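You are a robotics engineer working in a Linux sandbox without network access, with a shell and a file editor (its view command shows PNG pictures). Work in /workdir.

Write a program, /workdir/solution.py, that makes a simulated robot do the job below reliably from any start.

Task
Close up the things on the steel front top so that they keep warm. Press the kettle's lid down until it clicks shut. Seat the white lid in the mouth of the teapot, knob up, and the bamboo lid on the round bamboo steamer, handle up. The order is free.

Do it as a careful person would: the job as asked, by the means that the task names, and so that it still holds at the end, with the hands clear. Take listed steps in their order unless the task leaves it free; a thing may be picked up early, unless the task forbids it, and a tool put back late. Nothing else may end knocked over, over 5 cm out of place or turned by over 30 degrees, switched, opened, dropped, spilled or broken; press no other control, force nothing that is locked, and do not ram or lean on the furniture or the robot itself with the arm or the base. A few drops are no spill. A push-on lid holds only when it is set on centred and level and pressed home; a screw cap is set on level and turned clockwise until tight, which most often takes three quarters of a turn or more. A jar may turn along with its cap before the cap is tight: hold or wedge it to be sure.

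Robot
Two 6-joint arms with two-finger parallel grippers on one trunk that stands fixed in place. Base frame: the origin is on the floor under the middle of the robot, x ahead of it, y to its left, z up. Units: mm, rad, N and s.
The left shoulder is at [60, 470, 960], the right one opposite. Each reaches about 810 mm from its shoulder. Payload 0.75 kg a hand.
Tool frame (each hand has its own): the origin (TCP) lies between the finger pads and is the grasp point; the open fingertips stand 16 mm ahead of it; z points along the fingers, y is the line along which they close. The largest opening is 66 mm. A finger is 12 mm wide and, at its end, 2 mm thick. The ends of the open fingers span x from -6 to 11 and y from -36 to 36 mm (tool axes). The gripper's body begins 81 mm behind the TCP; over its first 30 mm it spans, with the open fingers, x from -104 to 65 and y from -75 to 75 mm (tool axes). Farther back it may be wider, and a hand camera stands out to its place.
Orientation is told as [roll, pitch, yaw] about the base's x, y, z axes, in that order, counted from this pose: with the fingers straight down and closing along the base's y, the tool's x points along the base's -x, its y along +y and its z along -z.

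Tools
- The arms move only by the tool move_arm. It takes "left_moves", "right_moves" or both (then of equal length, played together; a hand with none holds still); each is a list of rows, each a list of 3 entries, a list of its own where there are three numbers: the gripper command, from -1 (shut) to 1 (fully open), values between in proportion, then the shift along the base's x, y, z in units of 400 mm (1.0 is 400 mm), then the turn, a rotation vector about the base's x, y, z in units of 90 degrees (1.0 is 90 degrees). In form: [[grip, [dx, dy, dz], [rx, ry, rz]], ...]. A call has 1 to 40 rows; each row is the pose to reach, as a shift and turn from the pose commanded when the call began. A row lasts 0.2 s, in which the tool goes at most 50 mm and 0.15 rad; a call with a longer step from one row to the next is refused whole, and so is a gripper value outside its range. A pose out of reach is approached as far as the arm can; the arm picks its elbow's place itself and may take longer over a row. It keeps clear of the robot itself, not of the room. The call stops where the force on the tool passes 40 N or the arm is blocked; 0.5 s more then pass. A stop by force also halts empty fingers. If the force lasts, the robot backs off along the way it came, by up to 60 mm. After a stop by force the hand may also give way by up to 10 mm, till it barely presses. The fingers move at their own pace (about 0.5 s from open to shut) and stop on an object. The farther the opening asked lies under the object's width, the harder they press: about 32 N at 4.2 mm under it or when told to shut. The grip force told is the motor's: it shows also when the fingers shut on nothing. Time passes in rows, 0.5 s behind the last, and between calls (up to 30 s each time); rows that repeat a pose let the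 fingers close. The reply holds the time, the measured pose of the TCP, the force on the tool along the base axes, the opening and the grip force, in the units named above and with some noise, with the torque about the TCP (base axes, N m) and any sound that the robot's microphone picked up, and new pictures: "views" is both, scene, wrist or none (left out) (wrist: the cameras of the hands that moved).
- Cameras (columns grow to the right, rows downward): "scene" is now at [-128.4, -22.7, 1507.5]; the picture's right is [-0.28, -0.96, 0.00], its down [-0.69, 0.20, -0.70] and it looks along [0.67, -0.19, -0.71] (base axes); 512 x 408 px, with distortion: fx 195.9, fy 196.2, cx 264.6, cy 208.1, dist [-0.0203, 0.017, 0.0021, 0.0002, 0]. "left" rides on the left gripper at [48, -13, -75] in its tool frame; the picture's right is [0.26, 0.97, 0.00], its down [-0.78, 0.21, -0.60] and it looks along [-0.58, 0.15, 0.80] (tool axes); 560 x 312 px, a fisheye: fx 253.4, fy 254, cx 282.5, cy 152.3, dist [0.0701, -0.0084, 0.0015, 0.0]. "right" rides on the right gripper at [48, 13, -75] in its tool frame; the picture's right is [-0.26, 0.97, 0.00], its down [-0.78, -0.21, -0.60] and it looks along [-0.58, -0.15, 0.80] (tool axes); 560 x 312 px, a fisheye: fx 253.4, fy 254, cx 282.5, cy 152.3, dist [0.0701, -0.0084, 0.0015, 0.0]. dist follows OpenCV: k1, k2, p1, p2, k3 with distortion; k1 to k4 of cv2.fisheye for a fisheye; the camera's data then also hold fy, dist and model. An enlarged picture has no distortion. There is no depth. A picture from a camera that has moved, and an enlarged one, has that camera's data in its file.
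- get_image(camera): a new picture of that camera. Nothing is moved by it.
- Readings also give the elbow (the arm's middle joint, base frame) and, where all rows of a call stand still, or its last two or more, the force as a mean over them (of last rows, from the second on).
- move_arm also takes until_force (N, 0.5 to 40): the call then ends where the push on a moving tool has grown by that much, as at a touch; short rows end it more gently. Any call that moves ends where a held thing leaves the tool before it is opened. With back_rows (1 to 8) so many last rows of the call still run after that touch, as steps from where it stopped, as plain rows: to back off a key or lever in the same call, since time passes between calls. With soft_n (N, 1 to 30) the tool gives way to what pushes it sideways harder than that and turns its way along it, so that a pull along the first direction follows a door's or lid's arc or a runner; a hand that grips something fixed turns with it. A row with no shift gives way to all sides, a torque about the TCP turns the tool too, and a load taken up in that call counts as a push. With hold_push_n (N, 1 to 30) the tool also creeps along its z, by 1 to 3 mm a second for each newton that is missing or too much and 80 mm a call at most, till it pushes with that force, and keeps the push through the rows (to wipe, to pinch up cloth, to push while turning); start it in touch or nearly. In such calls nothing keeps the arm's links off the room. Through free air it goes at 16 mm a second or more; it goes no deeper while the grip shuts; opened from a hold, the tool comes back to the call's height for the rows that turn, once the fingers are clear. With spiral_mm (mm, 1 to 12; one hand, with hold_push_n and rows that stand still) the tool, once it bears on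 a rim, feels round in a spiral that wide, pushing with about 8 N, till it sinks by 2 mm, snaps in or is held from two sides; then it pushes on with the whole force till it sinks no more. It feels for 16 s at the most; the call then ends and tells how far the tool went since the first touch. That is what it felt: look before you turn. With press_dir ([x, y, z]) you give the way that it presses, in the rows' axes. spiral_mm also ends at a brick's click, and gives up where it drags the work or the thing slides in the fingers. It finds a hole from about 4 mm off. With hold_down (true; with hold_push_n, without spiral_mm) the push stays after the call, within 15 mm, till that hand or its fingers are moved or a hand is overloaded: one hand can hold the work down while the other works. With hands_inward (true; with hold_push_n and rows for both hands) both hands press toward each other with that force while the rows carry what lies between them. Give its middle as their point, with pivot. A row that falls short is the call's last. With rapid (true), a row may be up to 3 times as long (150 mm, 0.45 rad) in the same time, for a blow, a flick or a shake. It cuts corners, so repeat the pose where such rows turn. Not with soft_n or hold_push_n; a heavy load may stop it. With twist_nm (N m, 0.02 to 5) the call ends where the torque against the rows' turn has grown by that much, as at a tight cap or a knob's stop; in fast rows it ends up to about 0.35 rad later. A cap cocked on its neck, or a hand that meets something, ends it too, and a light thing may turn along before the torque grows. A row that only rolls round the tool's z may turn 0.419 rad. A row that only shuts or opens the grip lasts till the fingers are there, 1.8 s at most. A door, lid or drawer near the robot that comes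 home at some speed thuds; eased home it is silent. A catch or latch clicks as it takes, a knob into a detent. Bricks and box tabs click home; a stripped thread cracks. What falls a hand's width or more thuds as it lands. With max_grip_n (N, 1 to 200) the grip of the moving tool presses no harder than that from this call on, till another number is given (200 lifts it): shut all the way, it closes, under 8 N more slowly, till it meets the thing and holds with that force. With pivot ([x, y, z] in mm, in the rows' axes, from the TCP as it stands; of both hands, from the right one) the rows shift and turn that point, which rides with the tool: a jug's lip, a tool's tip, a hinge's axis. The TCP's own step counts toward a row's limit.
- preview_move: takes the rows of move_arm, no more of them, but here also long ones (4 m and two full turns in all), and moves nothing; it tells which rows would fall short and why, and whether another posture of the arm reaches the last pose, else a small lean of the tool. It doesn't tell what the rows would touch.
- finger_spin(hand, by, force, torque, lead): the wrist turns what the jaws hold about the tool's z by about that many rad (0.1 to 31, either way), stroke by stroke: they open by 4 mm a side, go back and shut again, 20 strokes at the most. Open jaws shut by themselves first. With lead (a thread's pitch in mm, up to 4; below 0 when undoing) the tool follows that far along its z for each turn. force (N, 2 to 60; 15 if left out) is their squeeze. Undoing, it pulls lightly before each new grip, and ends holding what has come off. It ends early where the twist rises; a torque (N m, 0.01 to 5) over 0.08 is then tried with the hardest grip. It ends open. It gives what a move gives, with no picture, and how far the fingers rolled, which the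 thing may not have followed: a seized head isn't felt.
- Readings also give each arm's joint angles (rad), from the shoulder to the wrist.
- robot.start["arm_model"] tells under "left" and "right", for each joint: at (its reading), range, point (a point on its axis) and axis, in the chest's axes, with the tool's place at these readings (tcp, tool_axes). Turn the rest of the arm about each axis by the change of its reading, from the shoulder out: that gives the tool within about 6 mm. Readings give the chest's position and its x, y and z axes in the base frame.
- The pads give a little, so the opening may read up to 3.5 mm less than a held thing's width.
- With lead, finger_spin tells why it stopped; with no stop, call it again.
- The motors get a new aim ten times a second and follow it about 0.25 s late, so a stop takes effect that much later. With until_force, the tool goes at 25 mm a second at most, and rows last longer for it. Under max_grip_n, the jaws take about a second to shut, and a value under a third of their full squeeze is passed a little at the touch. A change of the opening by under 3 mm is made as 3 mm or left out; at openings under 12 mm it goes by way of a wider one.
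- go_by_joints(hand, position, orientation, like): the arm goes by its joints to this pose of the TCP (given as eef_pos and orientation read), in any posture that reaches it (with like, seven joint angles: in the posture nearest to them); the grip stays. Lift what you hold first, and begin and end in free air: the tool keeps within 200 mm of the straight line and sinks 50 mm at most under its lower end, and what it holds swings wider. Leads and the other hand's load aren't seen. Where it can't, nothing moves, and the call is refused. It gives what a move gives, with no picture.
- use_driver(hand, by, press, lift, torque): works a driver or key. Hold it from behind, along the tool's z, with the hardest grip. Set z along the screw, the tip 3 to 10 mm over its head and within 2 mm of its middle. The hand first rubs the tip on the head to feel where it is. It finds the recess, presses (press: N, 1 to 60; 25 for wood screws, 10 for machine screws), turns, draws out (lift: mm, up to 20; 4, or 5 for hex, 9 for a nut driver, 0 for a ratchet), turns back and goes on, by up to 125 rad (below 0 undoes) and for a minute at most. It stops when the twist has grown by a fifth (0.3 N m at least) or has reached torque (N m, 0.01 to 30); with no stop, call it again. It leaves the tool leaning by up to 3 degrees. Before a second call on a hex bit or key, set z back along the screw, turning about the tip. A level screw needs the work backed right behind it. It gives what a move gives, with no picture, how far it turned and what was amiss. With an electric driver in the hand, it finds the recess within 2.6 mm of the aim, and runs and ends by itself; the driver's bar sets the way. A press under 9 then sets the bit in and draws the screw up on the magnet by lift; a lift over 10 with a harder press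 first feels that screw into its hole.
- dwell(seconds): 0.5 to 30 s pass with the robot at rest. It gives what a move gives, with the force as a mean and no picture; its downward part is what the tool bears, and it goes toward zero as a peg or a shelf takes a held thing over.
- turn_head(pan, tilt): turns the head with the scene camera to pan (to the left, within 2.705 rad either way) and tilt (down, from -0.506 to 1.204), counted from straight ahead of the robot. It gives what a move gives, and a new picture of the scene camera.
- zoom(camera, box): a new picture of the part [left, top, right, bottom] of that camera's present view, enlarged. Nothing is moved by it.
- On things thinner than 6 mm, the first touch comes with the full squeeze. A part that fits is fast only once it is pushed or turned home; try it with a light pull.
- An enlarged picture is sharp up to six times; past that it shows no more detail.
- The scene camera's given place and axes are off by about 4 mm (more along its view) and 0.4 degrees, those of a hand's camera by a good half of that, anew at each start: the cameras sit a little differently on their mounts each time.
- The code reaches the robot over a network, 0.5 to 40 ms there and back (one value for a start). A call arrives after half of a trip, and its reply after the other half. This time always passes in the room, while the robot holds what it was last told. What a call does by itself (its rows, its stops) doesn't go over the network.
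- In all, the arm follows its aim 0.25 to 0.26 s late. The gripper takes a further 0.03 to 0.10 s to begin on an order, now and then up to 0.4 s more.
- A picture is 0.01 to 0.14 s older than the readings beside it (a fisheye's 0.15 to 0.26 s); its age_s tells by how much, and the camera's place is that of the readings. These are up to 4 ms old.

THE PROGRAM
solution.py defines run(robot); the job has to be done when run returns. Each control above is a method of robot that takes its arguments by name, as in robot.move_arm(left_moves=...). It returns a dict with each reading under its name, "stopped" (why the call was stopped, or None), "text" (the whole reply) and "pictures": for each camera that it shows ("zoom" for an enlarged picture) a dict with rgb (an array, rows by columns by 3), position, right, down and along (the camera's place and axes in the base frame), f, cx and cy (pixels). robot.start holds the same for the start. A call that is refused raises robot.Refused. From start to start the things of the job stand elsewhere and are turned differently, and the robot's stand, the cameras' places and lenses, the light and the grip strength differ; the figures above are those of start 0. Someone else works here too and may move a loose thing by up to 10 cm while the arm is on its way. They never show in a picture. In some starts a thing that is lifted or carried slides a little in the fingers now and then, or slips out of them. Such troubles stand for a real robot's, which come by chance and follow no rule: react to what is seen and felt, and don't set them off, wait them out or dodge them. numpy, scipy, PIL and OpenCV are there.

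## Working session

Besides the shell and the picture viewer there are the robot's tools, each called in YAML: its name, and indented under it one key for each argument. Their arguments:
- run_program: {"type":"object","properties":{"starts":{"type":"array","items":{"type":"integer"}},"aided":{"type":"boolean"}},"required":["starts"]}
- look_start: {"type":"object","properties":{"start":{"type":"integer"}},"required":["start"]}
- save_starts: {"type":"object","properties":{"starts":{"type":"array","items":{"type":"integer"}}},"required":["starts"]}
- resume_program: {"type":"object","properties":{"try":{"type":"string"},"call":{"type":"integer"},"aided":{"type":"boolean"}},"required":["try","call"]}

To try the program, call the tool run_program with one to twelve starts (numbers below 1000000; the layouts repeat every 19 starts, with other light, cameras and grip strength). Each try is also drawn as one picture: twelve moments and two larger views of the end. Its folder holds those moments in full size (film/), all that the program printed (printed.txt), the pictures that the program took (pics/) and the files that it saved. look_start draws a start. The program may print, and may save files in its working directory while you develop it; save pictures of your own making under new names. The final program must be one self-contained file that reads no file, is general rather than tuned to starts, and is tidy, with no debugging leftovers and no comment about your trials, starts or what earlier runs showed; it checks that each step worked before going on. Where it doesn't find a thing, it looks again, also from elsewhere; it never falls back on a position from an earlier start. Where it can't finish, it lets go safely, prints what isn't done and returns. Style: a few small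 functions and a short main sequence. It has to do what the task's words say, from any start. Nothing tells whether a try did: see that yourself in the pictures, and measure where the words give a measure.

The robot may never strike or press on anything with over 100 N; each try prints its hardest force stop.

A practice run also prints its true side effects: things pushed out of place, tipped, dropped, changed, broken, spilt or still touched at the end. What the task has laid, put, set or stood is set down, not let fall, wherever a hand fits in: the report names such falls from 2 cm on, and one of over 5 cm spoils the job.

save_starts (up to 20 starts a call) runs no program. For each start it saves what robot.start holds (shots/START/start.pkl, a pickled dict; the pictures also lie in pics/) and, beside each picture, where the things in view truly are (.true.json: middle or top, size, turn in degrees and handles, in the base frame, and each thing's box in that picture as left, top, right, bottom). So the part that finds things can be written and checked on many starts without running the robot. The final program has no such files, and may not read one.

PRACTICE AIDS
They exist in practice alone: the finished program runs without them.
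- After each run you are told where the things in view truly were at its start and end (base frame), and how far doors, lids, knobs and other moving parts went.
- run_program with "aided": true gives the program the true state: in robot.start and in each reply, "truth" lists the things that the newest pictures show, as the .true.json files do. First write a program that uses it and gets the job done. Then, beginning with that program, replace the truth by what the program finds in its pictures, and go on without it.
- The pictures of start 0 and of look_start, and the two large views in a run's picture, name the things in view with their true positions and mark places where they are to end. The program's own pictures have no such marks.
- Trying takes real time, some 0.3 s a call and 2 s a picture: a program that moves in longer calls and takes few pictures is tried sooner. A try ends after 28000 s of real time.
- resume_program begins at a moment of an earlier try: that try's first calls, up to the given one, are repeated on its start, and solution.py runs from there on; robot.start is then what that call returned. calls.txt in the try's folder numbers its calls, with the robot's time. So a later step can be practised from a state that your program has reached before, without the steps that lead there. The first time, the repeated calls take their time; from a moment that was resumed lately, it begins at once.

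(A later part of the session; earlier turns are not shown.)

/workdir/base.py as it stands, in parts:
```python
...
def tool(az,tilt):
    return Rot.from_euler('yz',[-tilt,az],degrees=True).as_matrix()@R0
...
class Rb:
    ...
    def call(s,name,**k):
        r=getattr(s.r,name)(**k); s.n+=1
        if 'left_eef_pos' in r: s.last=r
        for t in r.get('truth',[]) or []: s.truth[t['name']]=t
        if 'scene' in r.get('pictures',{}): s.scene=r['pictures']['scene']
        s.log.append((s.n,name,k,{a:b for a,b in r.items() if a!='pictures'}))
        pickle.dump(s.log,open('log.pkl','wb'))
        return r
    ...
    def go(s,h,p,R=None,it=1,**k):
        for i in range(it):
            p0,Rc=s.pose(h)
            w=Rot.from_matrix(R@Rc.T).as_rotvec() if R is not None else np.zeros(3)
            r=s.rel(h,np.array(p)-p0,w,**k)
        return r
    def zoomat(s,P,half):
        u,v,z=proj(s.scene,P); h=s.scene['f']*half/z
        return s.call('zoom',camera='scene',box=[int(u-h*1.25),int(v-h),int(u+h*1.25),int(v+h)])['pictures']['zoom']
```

View /workdir/m.png

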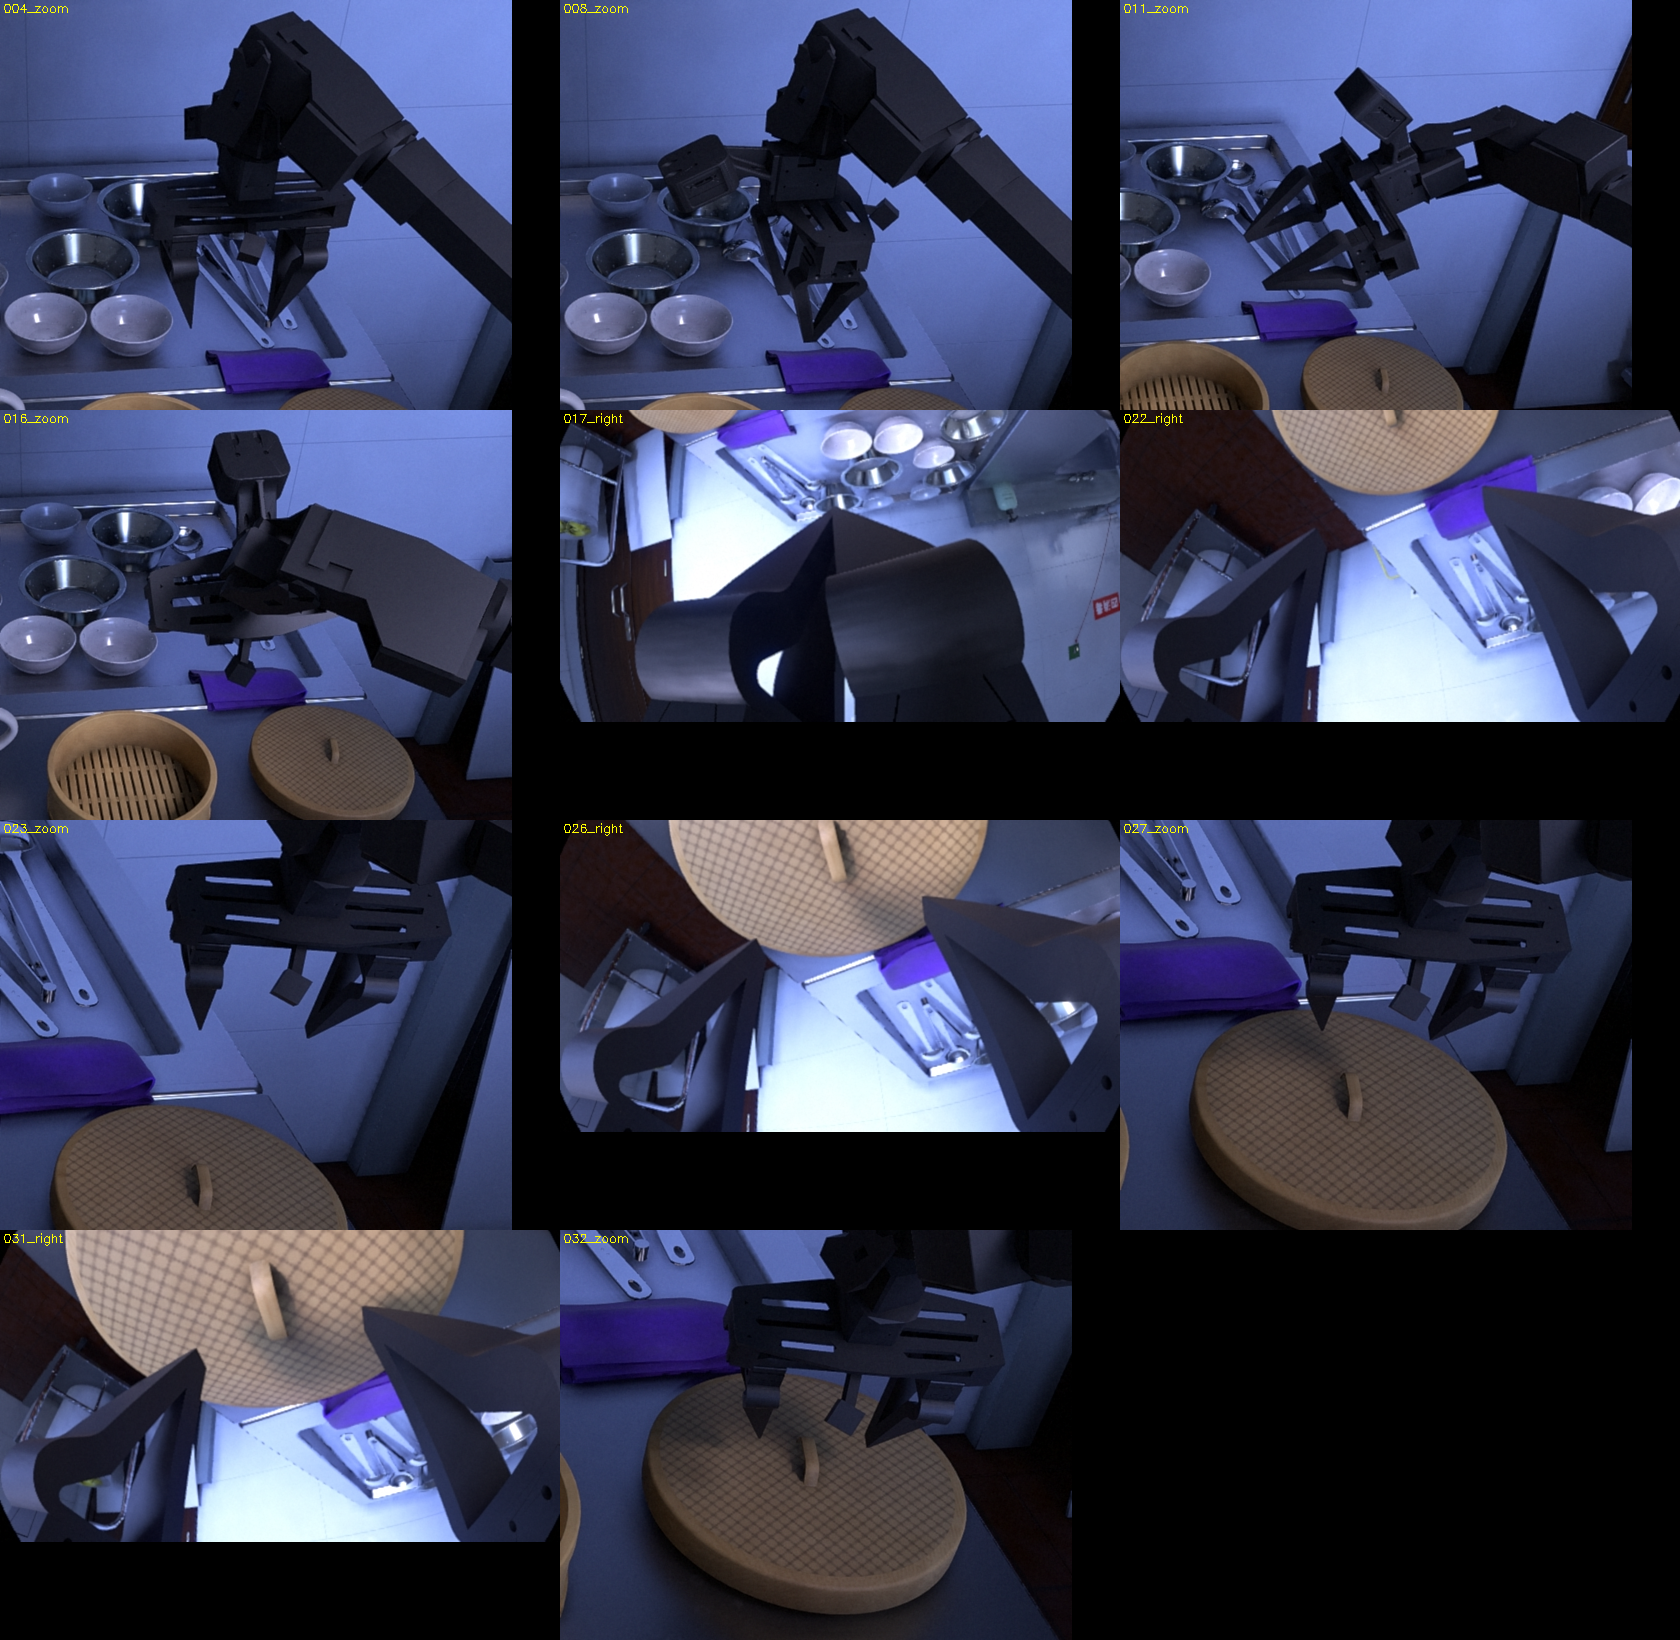

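View /workdir/m2.png

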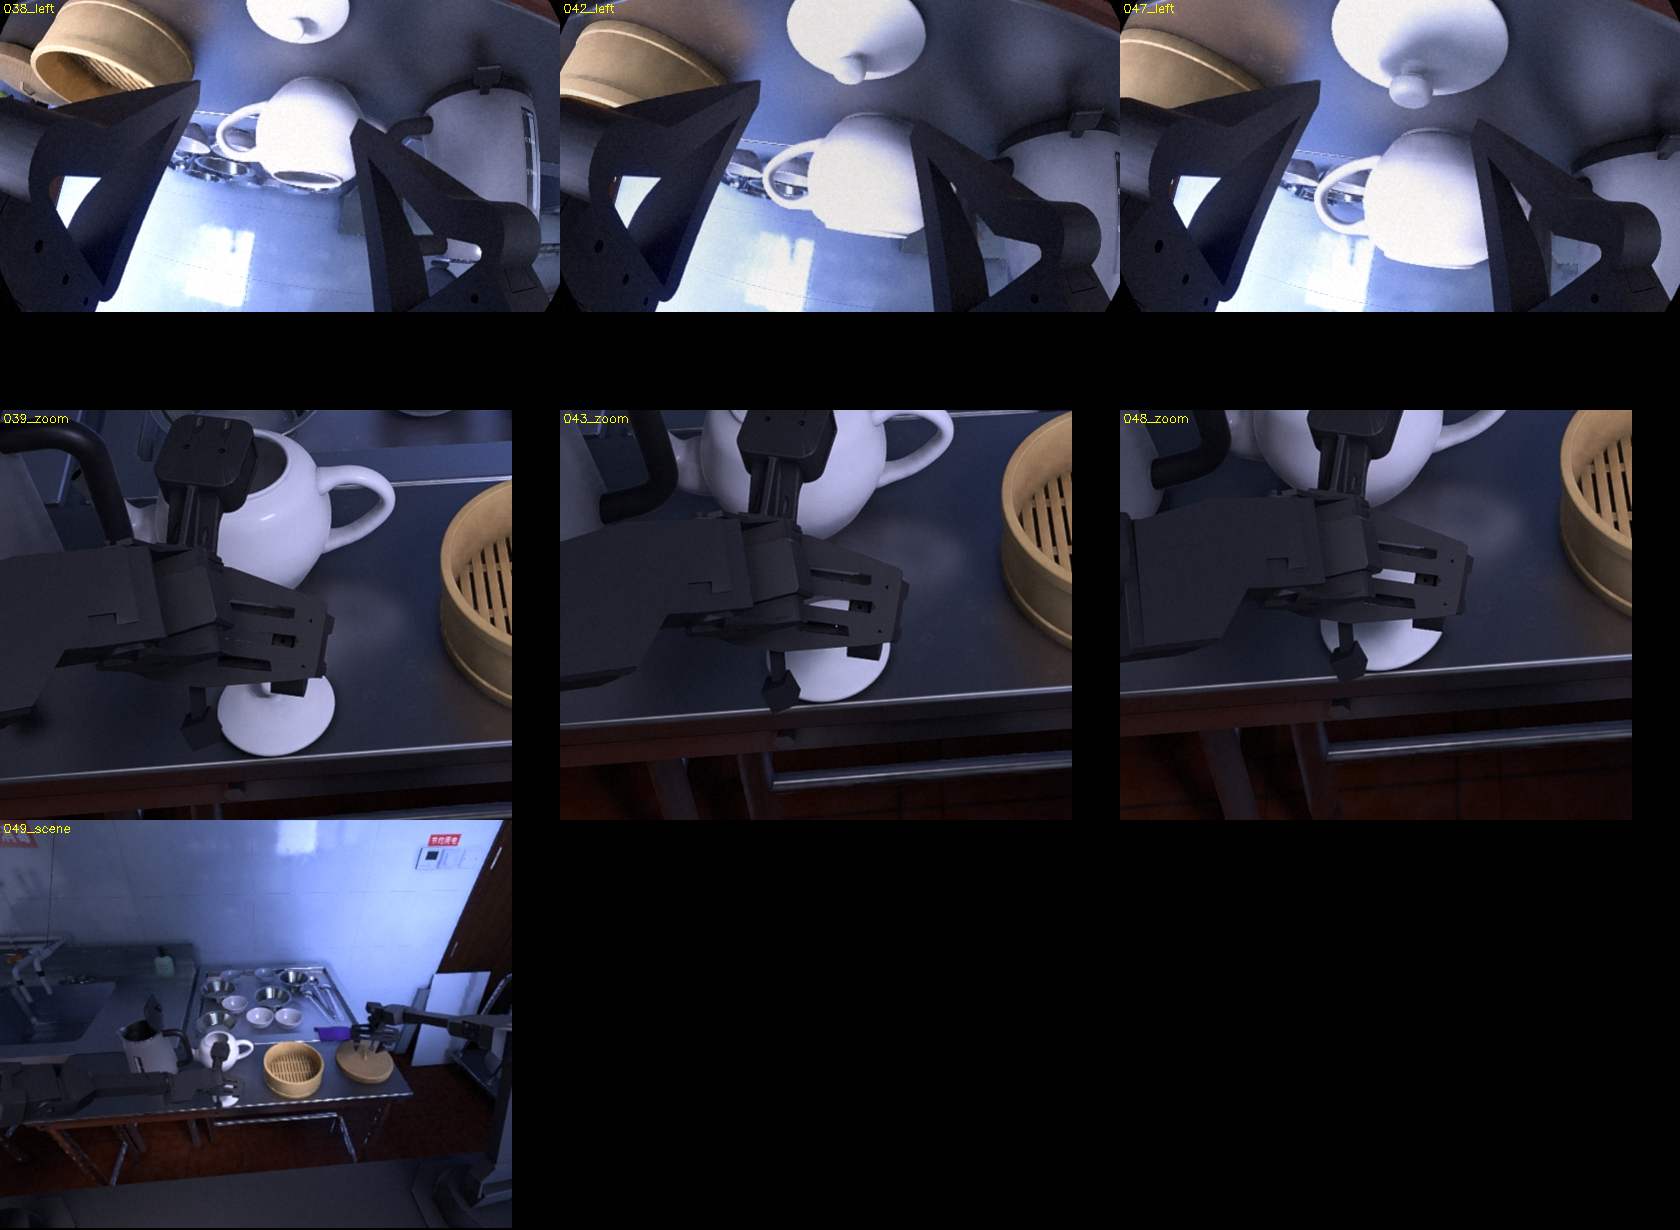

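```bash
cd /workdir; cat > e2.py <<'E'
def wz(b,h,P,half):
    c=b.call('get_image',camera=h)['pictures'][h]
    d=np.array(P,float)-c['position']; x,y,z=d@c['right'],d@c['down'],d@c['along']
    th=np.arctan2(np.hypot(x,y),z); k=c['f']*th*(1+.07*th*th)/np.hypot(x,y)
    u,v=c['cx']+k*x,c['cy']+k*y; s=c['f']*half/np.linalg.norm(d)
    box=[int(max(0,u-s)),int(max(0,v-s)),int(min(560,u+s)),int(min(312,v+s))]
    b.call('zoom',camera=h,box=box)
def run(robot):
    b=Rb(robot); T=b.truth
    L=np.array(T['teapot lid']['centre']); S=np.array(T['steamer lid']['centre'])
    P=np.array(T['teapot']['centre']); B=np.array(T['bamboo steamer']['centre']); K=np.array(T['kettle lid']['pivot'])
    b.go('left',[200,560,1200],tool(0,0))
    b.zoomat(L,60); b.zoomat(P,90); b.zoomat(S,100); b.zoomat(B,100); b.zoomat(K+[0,50,20],100); b.zoomat(K+[0,50,-90],130)
    b.go('left',[250,300,1150],tool(-15,20))
    b.go('left',[L[0]-90,L[1]+20,950],tool(-15,45),it=2)
    b.go('left',[L[0]-70,L[1]+20,835],tool(-15,50),it=2)
    wz(b,'left',L,60)
    b.go('left',[L[0]-70,L[1]+20,900],tool(-15,50),it=1)
    wz(b,'left',P,110)
    b.go('left',[P[0]-110,P[1]+25,1000],tool(-15,30),it=2)
    wz(b,'left',P+[0,0,55],70)
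    b.go('left',[K[0]-200,K[1]+20,1040],tool(0,50),it=2)
    wz(b,'left',K+[0,20,40],110)
    b.go('right',[S[0]-150,S[1],1000],tool(0,50),it=1)
    b.go('right',[S[0]-130,S[1],850],tool(0,50),it=2)
    wz(b,'right',S,120)
    wz(b,'right',S+[0,0,20],45)
    b.go('right',[S[0]-130,S[1],950],tool(0,50),it=1)
    b.go('right',[B[0]-140,B[1],900],tool(0,50),it=2)
    wz(b,'right',B,120)
E
cat base.py e2.py > solution.py
```

```text
(no output)
```

run_program:
  starts: [2]
  aided: true

```text
start 2: the program ran to its end; ended at 23 s after 37 calls; force stops 0; side effects: none; picture: runs/005_start2/film.png
truly, at the start (base frame, mm): kettle lid middle [511.0, 257.0, 1056.0], turned to 81.8 degrees (shut 0.0, open 82.0); teapot lid middle [420.0, 150.0, 820.0], turned -90.0 degrees; teapot middle [540.0, 94.0, 859.0], turned -90.0 degrees; steamer lid middle [427.0, -399.0, 826.0], turned 85.0 degrees; bamboo steamer middle [460.0, -140.0, 836.0], turned -90.0 degrees
truly, at the end (base frame, mm): kettle lid middle [511.0, 257.0, 1056.0], turned to 81.8 degrees (shut 0.0, open 82.0); teapot lid middle [420.0, 150.0, 820.0], turned -90.0 degrees; teapot middle [540.0, 94.0, 859.0], turned -90.0 degrees; steamer lid middle [427.0, -399.0, 826.0], turned 85.0 degrees; bamboo steamer middle [460.0, -140.0, 836.0], turned -90.0 degrees; kettle switch middle [413.0, 255.0, 822.0], turned to 0.0 degrees (shut 0.0, open 14.0); kettle middle [510.0, 279.0, 898.0], turned -90.0 degrees; purple cloth middle [685.0, -379.0, 797.0], its own corners [[624.0, -307.0, 801.0], [622.0, -313.0, 804.0], [620.0, -315.0, 807.0], [632.0, -307.0, 810.0]], 25% lying open
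truly, parts that move: kettle lid turns from 0 (shut) to 82 (open) degrees: 81.8 at the start, 81.8 to 81.8 on the way, 81.8 at the end; kettle switch turns from 0 (shut) to 14 (open) degrees: 0 at the start, 0 to 0 on the way, 0 at the end
2 -44.92 -16.21] F [4.7, -9.7, 0.8] w 66.0 0.1 None ["left joints allow a turn about the tool's z of: [4.538, -1.396]"]
11 left d [  19.2    0.8 -107.5] -> [348.8, 166.8, 844.9] [ -1.89 -50.19 -13.81] F [0.6, -3.3, 5.1] w 66.0 0.0 None ["left joints allow a turn about the tool's z of: [5.411, -0.524]"]
12 left d [ 1.2  3.2 -9.9] -> [350.2, 170.3, 833.8] [  0.11 -50.42 -15.41] F [-0.9, 0.2, 4.9] w 66.0 0.1 None ["left joints allow a turn about the tool's z of: [5.585, -0.524]"]
15 left d [-0.2 -0.3 66.2] -> [347.3, 178.0, 881.3] [  3.5  -48.53 -17.42] F [-0.2, 0.6, -9.7] w 66.0 0.0 None ["left joints allow a turn about the tool's z of: [5.061, -0.873]"]
18 left d [ 82.7 -59.  118.7] -> [427.8, 114.8, 1009.8] [ -1.32 -31.05 -13.92] F [-9.9, 12.4, -4.0] w 66.0 0.0 None ["left joints allow a turn about the tool's z of: [3.84, -2.269]"]
19 left d [ 2.2  4.2 -9.8] -> [431.9, 118.0, 1001.8] [ -0.52 -29.68 -14.73] F [-8.6, 10.3, -2.7] w 66.0 0.0 None ["left joints allow a turn about the tool's z of: [3.665, -2.269]"]
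22 left d [-121.9  150.    38.2] -> [313.1, 264.0, 1039.1] [  0.92 -49.56  -0.52] F [8.5, -11.9, 0.7] w 66.0 0.1 None ["left joints allow a turn about the tool's z of: [4.538, -1.396]"]
23 left d [-3.1  4.   0.9] -> [309.2, 267.6, 1039.8] [  0.   -50.19   0.17] F [8.8, -12.1, 2.1] w 66.0 0.0 None ["left joints allow a turn about the tool's z of: [4.538, -1.396]"]
26 right d [ -23.7   70.9 -158.5] -> [275.6, -400.5, 1000.1] [ -0.17 -49.62  -0.4 ] F [4.7, 7.0, 4.7] w 66.0 0.0 None ["right joints allow a turn about the tool's z of: [1.745, -4.189]"]
27 right d [  21.4    1.5 -150.1] -> [298.3, -396.9, 854.2] [  1.32 -51.22  -0.8 ] F [3.0, 3.2, 5.2] w 66.0 0.0 None ["right joints allow a turn about the tool's z of: [0.175, -2.443]"]
28 right d [-1.3 -2.1 -4.2] -> [296.4, -399.7, 848.8] [ -0.4  -50.02   0.57] F [-1.4, -1.6, 3.4] w 66.0 0.1 None ["right joints allow a turn about the tool's z of: [0.175, -2.443]"]
33 right d [  0.6   0.7 101.2] -> [293.5, -400.7, 941.1] [ -2.52 -48.82   2.12] F [3.2, -2.6, -8.1] w 66.0 0.0 None ["right joints allow a turn about the tool's z of: [1.571, -4.538]"]
34 right d [ 26.5 260.7 -41.1] -> [321.9, -142.2, 901.8] [  0.97 -50.59  -1.03] F [-2.4, -11.5, 0.3] w 66.0 0.0 None ["right joints allow a turn about the tool's z of: [0.873, -5.061]"]
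35 right d [-1.9  2.2 -1.8] -> [320.4, -139.5, 901.2] [  0.11 -50.08   0.  ] F [-2.5, -13.8, 0.9] w 66.0 0.0 None ["right joints allow a turn about the tool's z of: [0.873, -5.061]"]
```

```bash
cd /workdir; cat > mont.py <<'E'
import sys,cv2,numpy as np
out=sys.argv[1]; cols=int(sys.argv[2]); fs=sys.argv[3:]
ims=[cv2.imread(f) for f in fs]
rows=[]
W=max(i.shape[1] for i in ims)
for r in range(0,len(ims),cols):
    H=max(i.shape[0] for i in ims[r:r+cols]); M=np.zeros((H,W*cols,3),np.uint8)
    for k,(i,f) in enumerate(zip(ims[r:r+cols],fs[r:r+cols])):
        g=np.percentile(i,98)
        if g<200: i=(255*np.clip(i/g,0,1)**0.8).astype(np.uint8)
        M[:i.shape[0],k*W:k*W+i.shape[1]]=i
        cv2.putText(M,f.split('/')[-1][:-4],(k*W+3,12),0,0.4,(0,255,255),1)
    rows.append(M)
cv2.imwrite(out,np.vstack(rows))
E
cd runs/005_start2/pics; ls *.png | tr '\n' ' '; python3 /workdir/mont.py /workdir/m.png 3 $(ls *zoom.png | head -6);  python3 /workdir/mont.py /workdir/m2.png 3 $(ls *zoom.png | tail -n +7)
```

```text
000_left.png 000_right.png 000_scene.png 002_zoom.png 003_zoom.png 004_zoom.png 005_zoom.png 006_zoom.png 007_zoom.png 014_left.png 015_zoom.png 017_left.png 018_zoom.png 022_left.png 023_zoom.png 026_left.png 027_zoom.png 032_right.png 033_zoom.png 034_right.png 035_zoom.png 040_right.png 041_zoom.png 
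```

View /workdir/m.png

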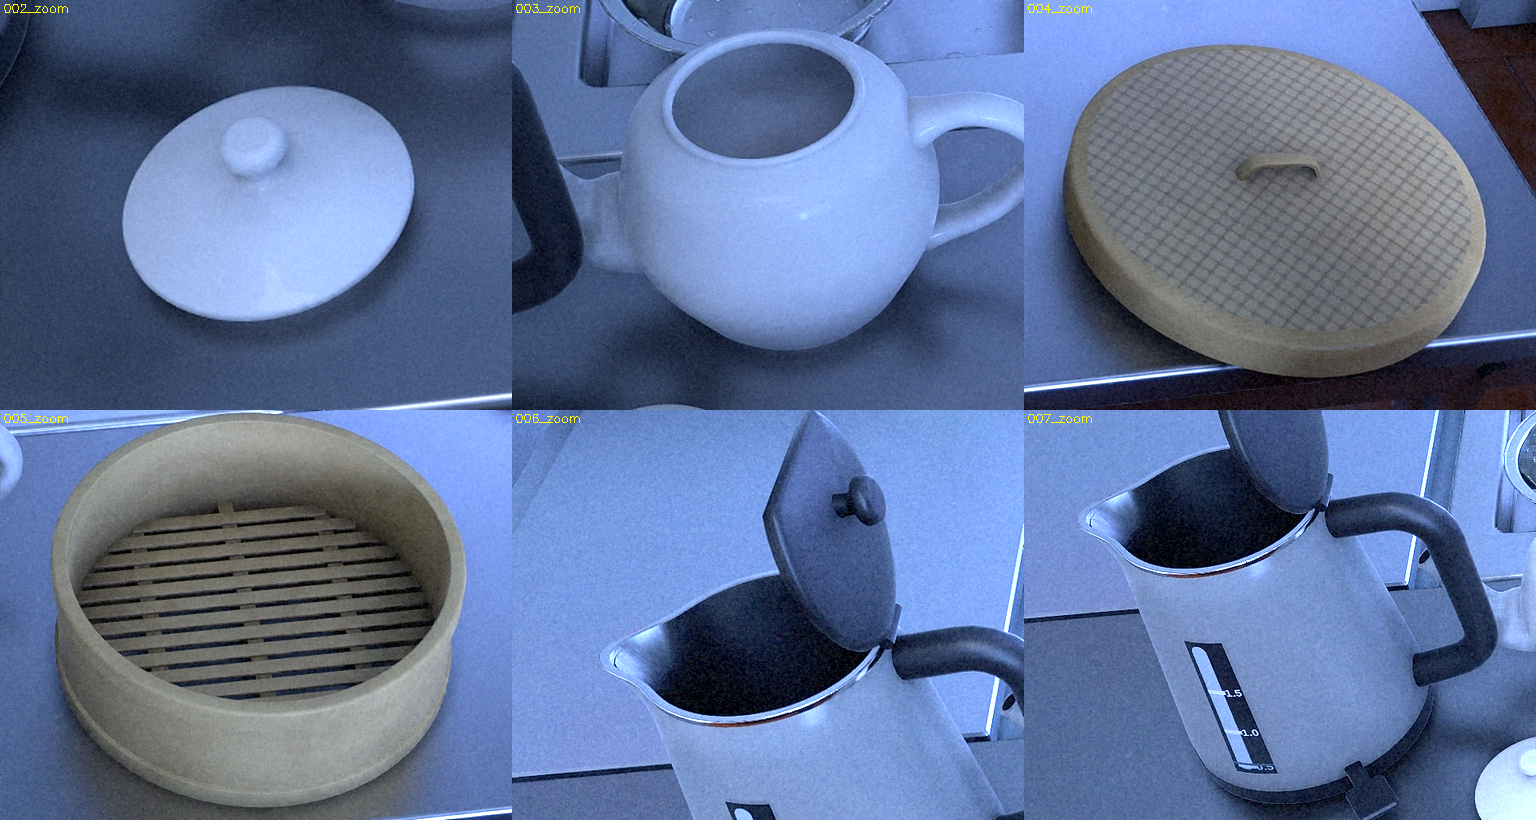

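View /workdir/m2.png

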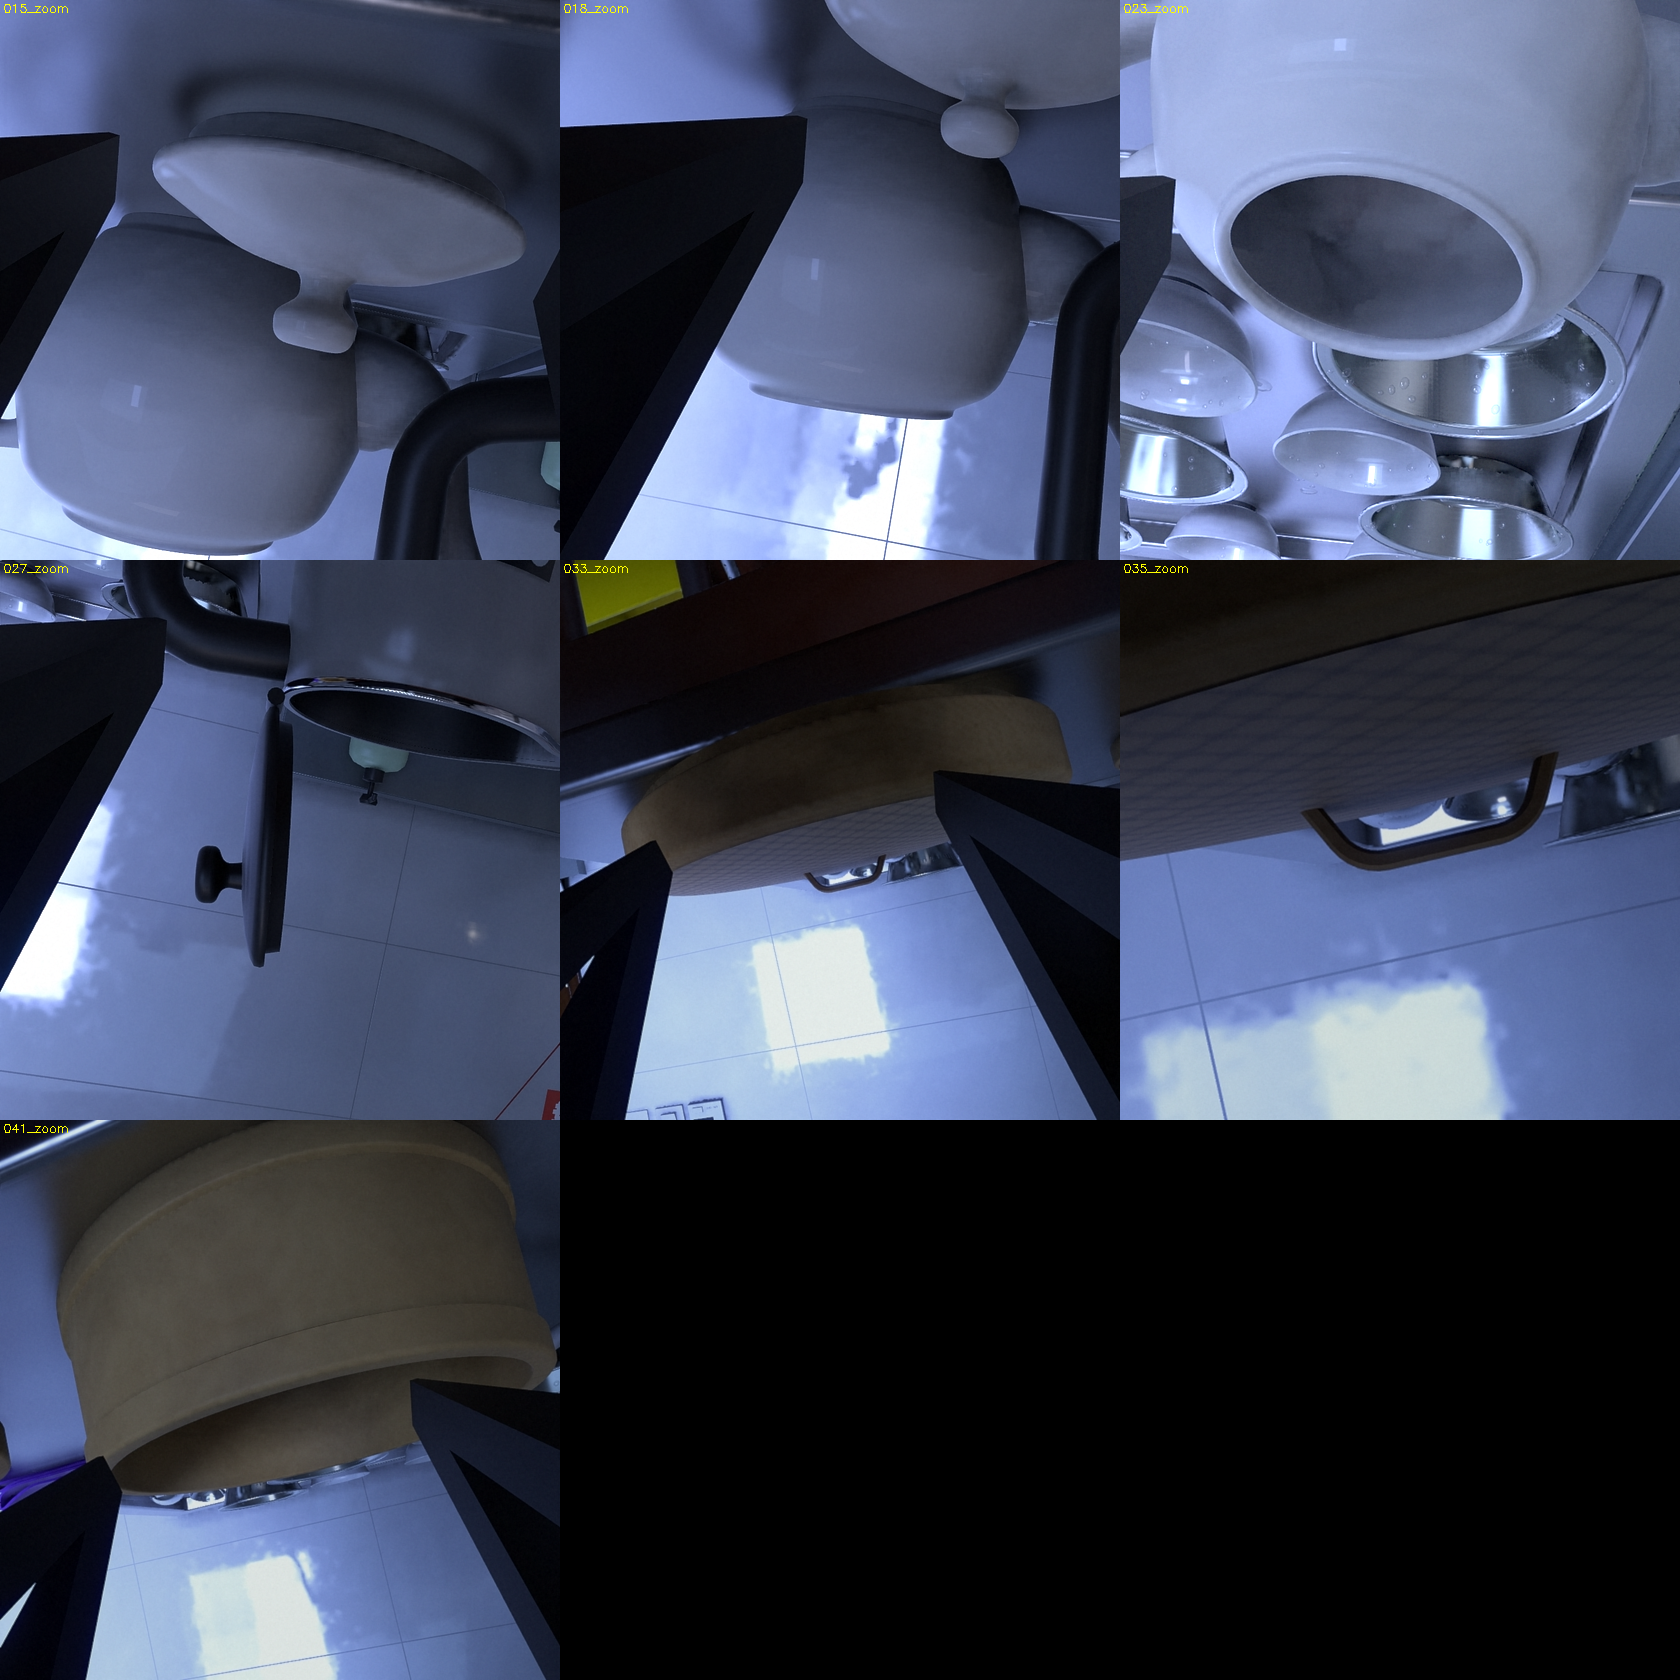

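```bash
cd /workdir; cat > vis.py <<'E'
import numpy as np, cv2, json, pickle
from scipy.spatial.transform import Rotation as Rot
from scipy.ndimage import map_coordinates
np.set_printoptions(precision=2,suppress=True,linewidth=170)
def load(path):
    c=json.load(open(path[:-4]+'.json'))
    for k in ('position','right','down','along'): c[k]=np.array(c[k])
    c['rgb']=cv2.imread(path)[:,:,::-1].copy()
    return c
def project(pic,P):
    d=(np.asarray(P,float)-pic['position'])@np.array([pic['right'],pic['down'],pic['along']]).T
    x,y,z=d[...,0],d[...,1],d[...,2]
    k=pic.get('dist')
    if pic.get('model')=='fisheye':
        r=np.hypot(x,y)+1e-9; t=np.arctan2(r,z)
        s=t*(1+k[0]*t**2+k[1]*t**4+k[2]*t**6+k[3]*t**8)/r
        x,y=x*s,y*s
    else:
        z=np.maximum(z,1e-3); x,y=x/z,y/z
        if k is not None:
            q=x*x+y*y; s=1+k[0]*q+k[1]*q*q+k[4]*q**3
            x,y=x*s+2*k[2]*x*y+k[3]*(q+2*x*x),y*s+k[2]*(q+2*y*y)+2*k[3]*x*y
    return np.stack([pic['cx']+pic['f']*x,pic['cy']+pic.get('fy',pic['f'])*y],-1)
def ray(pic,uv):
    x,y=(uv[0]-pic['cx'])/pic['f'],(uv[1]-pic['cy'])/pic.get('fy',pic['f'])
    if pic.get('model')=='fisheye':
        k=pic['dist']; r=np.hypot(x,y); t=r
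        for i in range(20): t=r/(1+k[0]*t**2+k[1]*t**4+k[2]*t**6)
        x,y=x/r*np.tan(t),y/r*np.tan(t)
    d=x*pic['right']+y*pic['down']+pic['along']; return d/np.linalg.norm(d)
def contour(prof,creases,eye,gap=3.0):
    """-> seg index, t, phi, kind(0 ring,1 line)"""
    prof=np.asarray(prof,float); seg=np.diff(prof,axis=0); ln=np.hypot(*seg.T)
    nr,nz=seg[:,1]/ln,-seg[:,0]/ln
    d,az=np.hypot(eye[0],eye[1]),np.arctan2(eye[1],eye[0])
    out=[]
    for i in range(len(seg)):
        r,z=prof[i]
        if i and r>0:
            phi=np.arange(-np.pi,np.pi,gap/r)
            f=[nr[j]*(d*np.cos(phi)-r)+nz[j]*(eye[2]-z) for j in (i-1,i)]
            on=(f[0]*f[1]<0)|((i in creases)&(f[0]>0))
            out+=[(i,0,p+az,0) for p in phi[on]]
        if abs(nr[i])>1e-6:
            c=(r-nz[i]*(eye[2]-z)/nr[i])/d
            if abs(c)<1 and nr[i]>0:
                n=max(1,int(round(ln[i]/gap)))
                out+=[(i,(k+.5)/n,az+s*np.arccos(c),1) for k in range(n) for s in(1,-1)]
    out=np.array(out); P,T=points(prof,out)
    v=eye-P; v/=np.linalg.norm(v,axis=1)[:,None]
    Q=P[:,None]+v[:,None]*np.arange(2,220,1.5)[None,:,None]
    S=4; m=np.zeros((250*S,250*S),np.uint8); cv2.fillPoly(m,[np.int32(np.round((np.vstack([prof,[-5,prof[-1,1]],[-5,prof[0,1]]])+10)*S))],1); m=cv2.erode(m,np.ones((5,5),np.uint8))
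    ins=m[np.clip((Q[...,2]+10)*S+.5,0,250*S-1).astype(int),np.clip((np.hypot(Q[...,0],Q[...,1])+10)*S+.5,0,250*S-1).astype(int)]
    return out[~ins.any(1)]
def points(prof,o):
    i=o[:,0].astype(int); seg=prof[i+1]-prof[i]; rz=prof[i]+seg*o[:,1:2]; c,s=np.cos(o[:,2]),np.sin(o[:,2])
    P=np.stack([rz[:,0]*c,rz[:,0]*s,rz[:,1]],1)
    T=np.where(o[:,3:4]==0,np.stack([-s,c,0*c],1),np.stack([seg[:,0]*c,seg[:,0]*s,seg[:,1]],1))
    return P,T/np.linalg.norm(T,axis=1)[:,None]
def normals(pic,P,T):
    uv=project(pic,P); t=project(pic,P+0.1*T)-uv; t/=np.linalg.norm(t,axis=-1,keepdims=True)+1e-12
    return uv,np.stack([-t[...,1],t[...,0]],-1)
def grads(pic,sig=1.0):
    key=('g',sig)
    if key not in pic:
        im=cv2.GaussianBlur(np.log(pic['rgb'].astype(np.float32)+20),(0,0),sig)
        pic[key]=(cv2.Sobel(im,cv2.CV_32F,1,0,scale=1/8),cv2.Sobel(im,cv2.CV_32F,0,1,scale=1/8))
    return pic[key]
def edges(pic,uv,n,rng,sig=1.0):
    gx,gy=grads(pic,sig); s=np.arange(-rng,rng+.01,.25)
    Q=(uv[:,None]+n[:,None]*s[None,:,None]).astype(np.float32)
    a,b=(cv2.remap(g,Q[...,0],Q[...,1],cv2.INTER_CUBIC,borderValue=0) for g in (gx,gy))
    al=np.linalg.norm(a*n[:,None,0:1]+b*n[:,None,1:2],axis=2); ac=np.linalg.norm(a*n[:,None,1:2]-b*n[:,None,0:1],axis=2)
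    R=np.maximum(al-ac,0); pk=np.zeros_like(R,bool); pk[:,1:-1]=(al[:,1:-1]>al[:,:-2])&(al[:,1:-1]>=al[:,2:])
    sc=np.sqrt(R)*pk*np.exp(-.5*(s/rng*1.3)**2); j=sc.argmax(1); k=np.arange(len(j))
    return s[j],R[k,j]*pk[k,j]
def draw(pic,uv,path=None,scale=2,good=None):
    im=pic['rgb'][:,:,::-1].astype(np.float32); im=(255*np.clip(im/np.percentile(im,97),0,1)**.7).astype(np.uint8)
    im=cv2.resize(im,None,fx=scale,fy=scale,interpolation=cv2.INTER_CUBIC)
    for k,p in enumerate(uv):
        if np.abs(p).max()<5000: cv2.circle(im,tuple(np.int32(((p+.5)*scale-.5)*16)),16,(0,255,0) if good is None or good[k] else (0,0,255),-1,cv2.LINE_AA,4)
    if path: cv2.imwrite(path,im)
    return im
E
cat > m0.py <<'E'
from vis import *
PROF=dict(
 lid=([(0,0),(35,0),(35,9),(43,9),(43,12),(30,18.5),(15,23),(5.5,25),(5,30),(9.5,33),(9.5,38),(7,40),(0,40)],[]),
 pot=([(0,0),(42,0),(43,5),(60,25),(68,45),(70,65),(66,90),(58,105),(43,114),(43,118),(40,119),(37.5,118),(37.5,110),(60,70),(0,10)],[11]),
 blid=([(0,0),(100,0),(100,22),(97,25),(60,31),(0,35)],[]),
 steamer=([(0,0),(100,0),(100,12),(98.5,13),(98.5,58),(100,59),(100,71),(92,71),(92,20),(0,20)],[7]),
)
if __name__=='__main__':
  ims=[]
  for f,name,pos in [('002','lid',(420,150,800)),('003','pot',(540,90,800)),('004','blid',(427,-399,800)),('005','steamer',(460,-140,800)),('015','lid',(420,150,800)),('023','pot',(540,90,800)),('033','blid',(427,-399,800)),('041','steamer',(460,-140,800))]:
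    pic=load(f'runs/005_start2/pics/{f}_zoom.png'); prof,cr=PROF[name]; prof=np.array(prof,float)
    o=contour(prof,cr,pic['position']-pos); P,T=points(prof,o)
    draw(pic,project(pic,P+pos),f'/tmp/o{f}.png',1)
E
python3 m0.py; python3 mont.py m.png 4 /tmp/o0*.png
```

```text
(no output)
```

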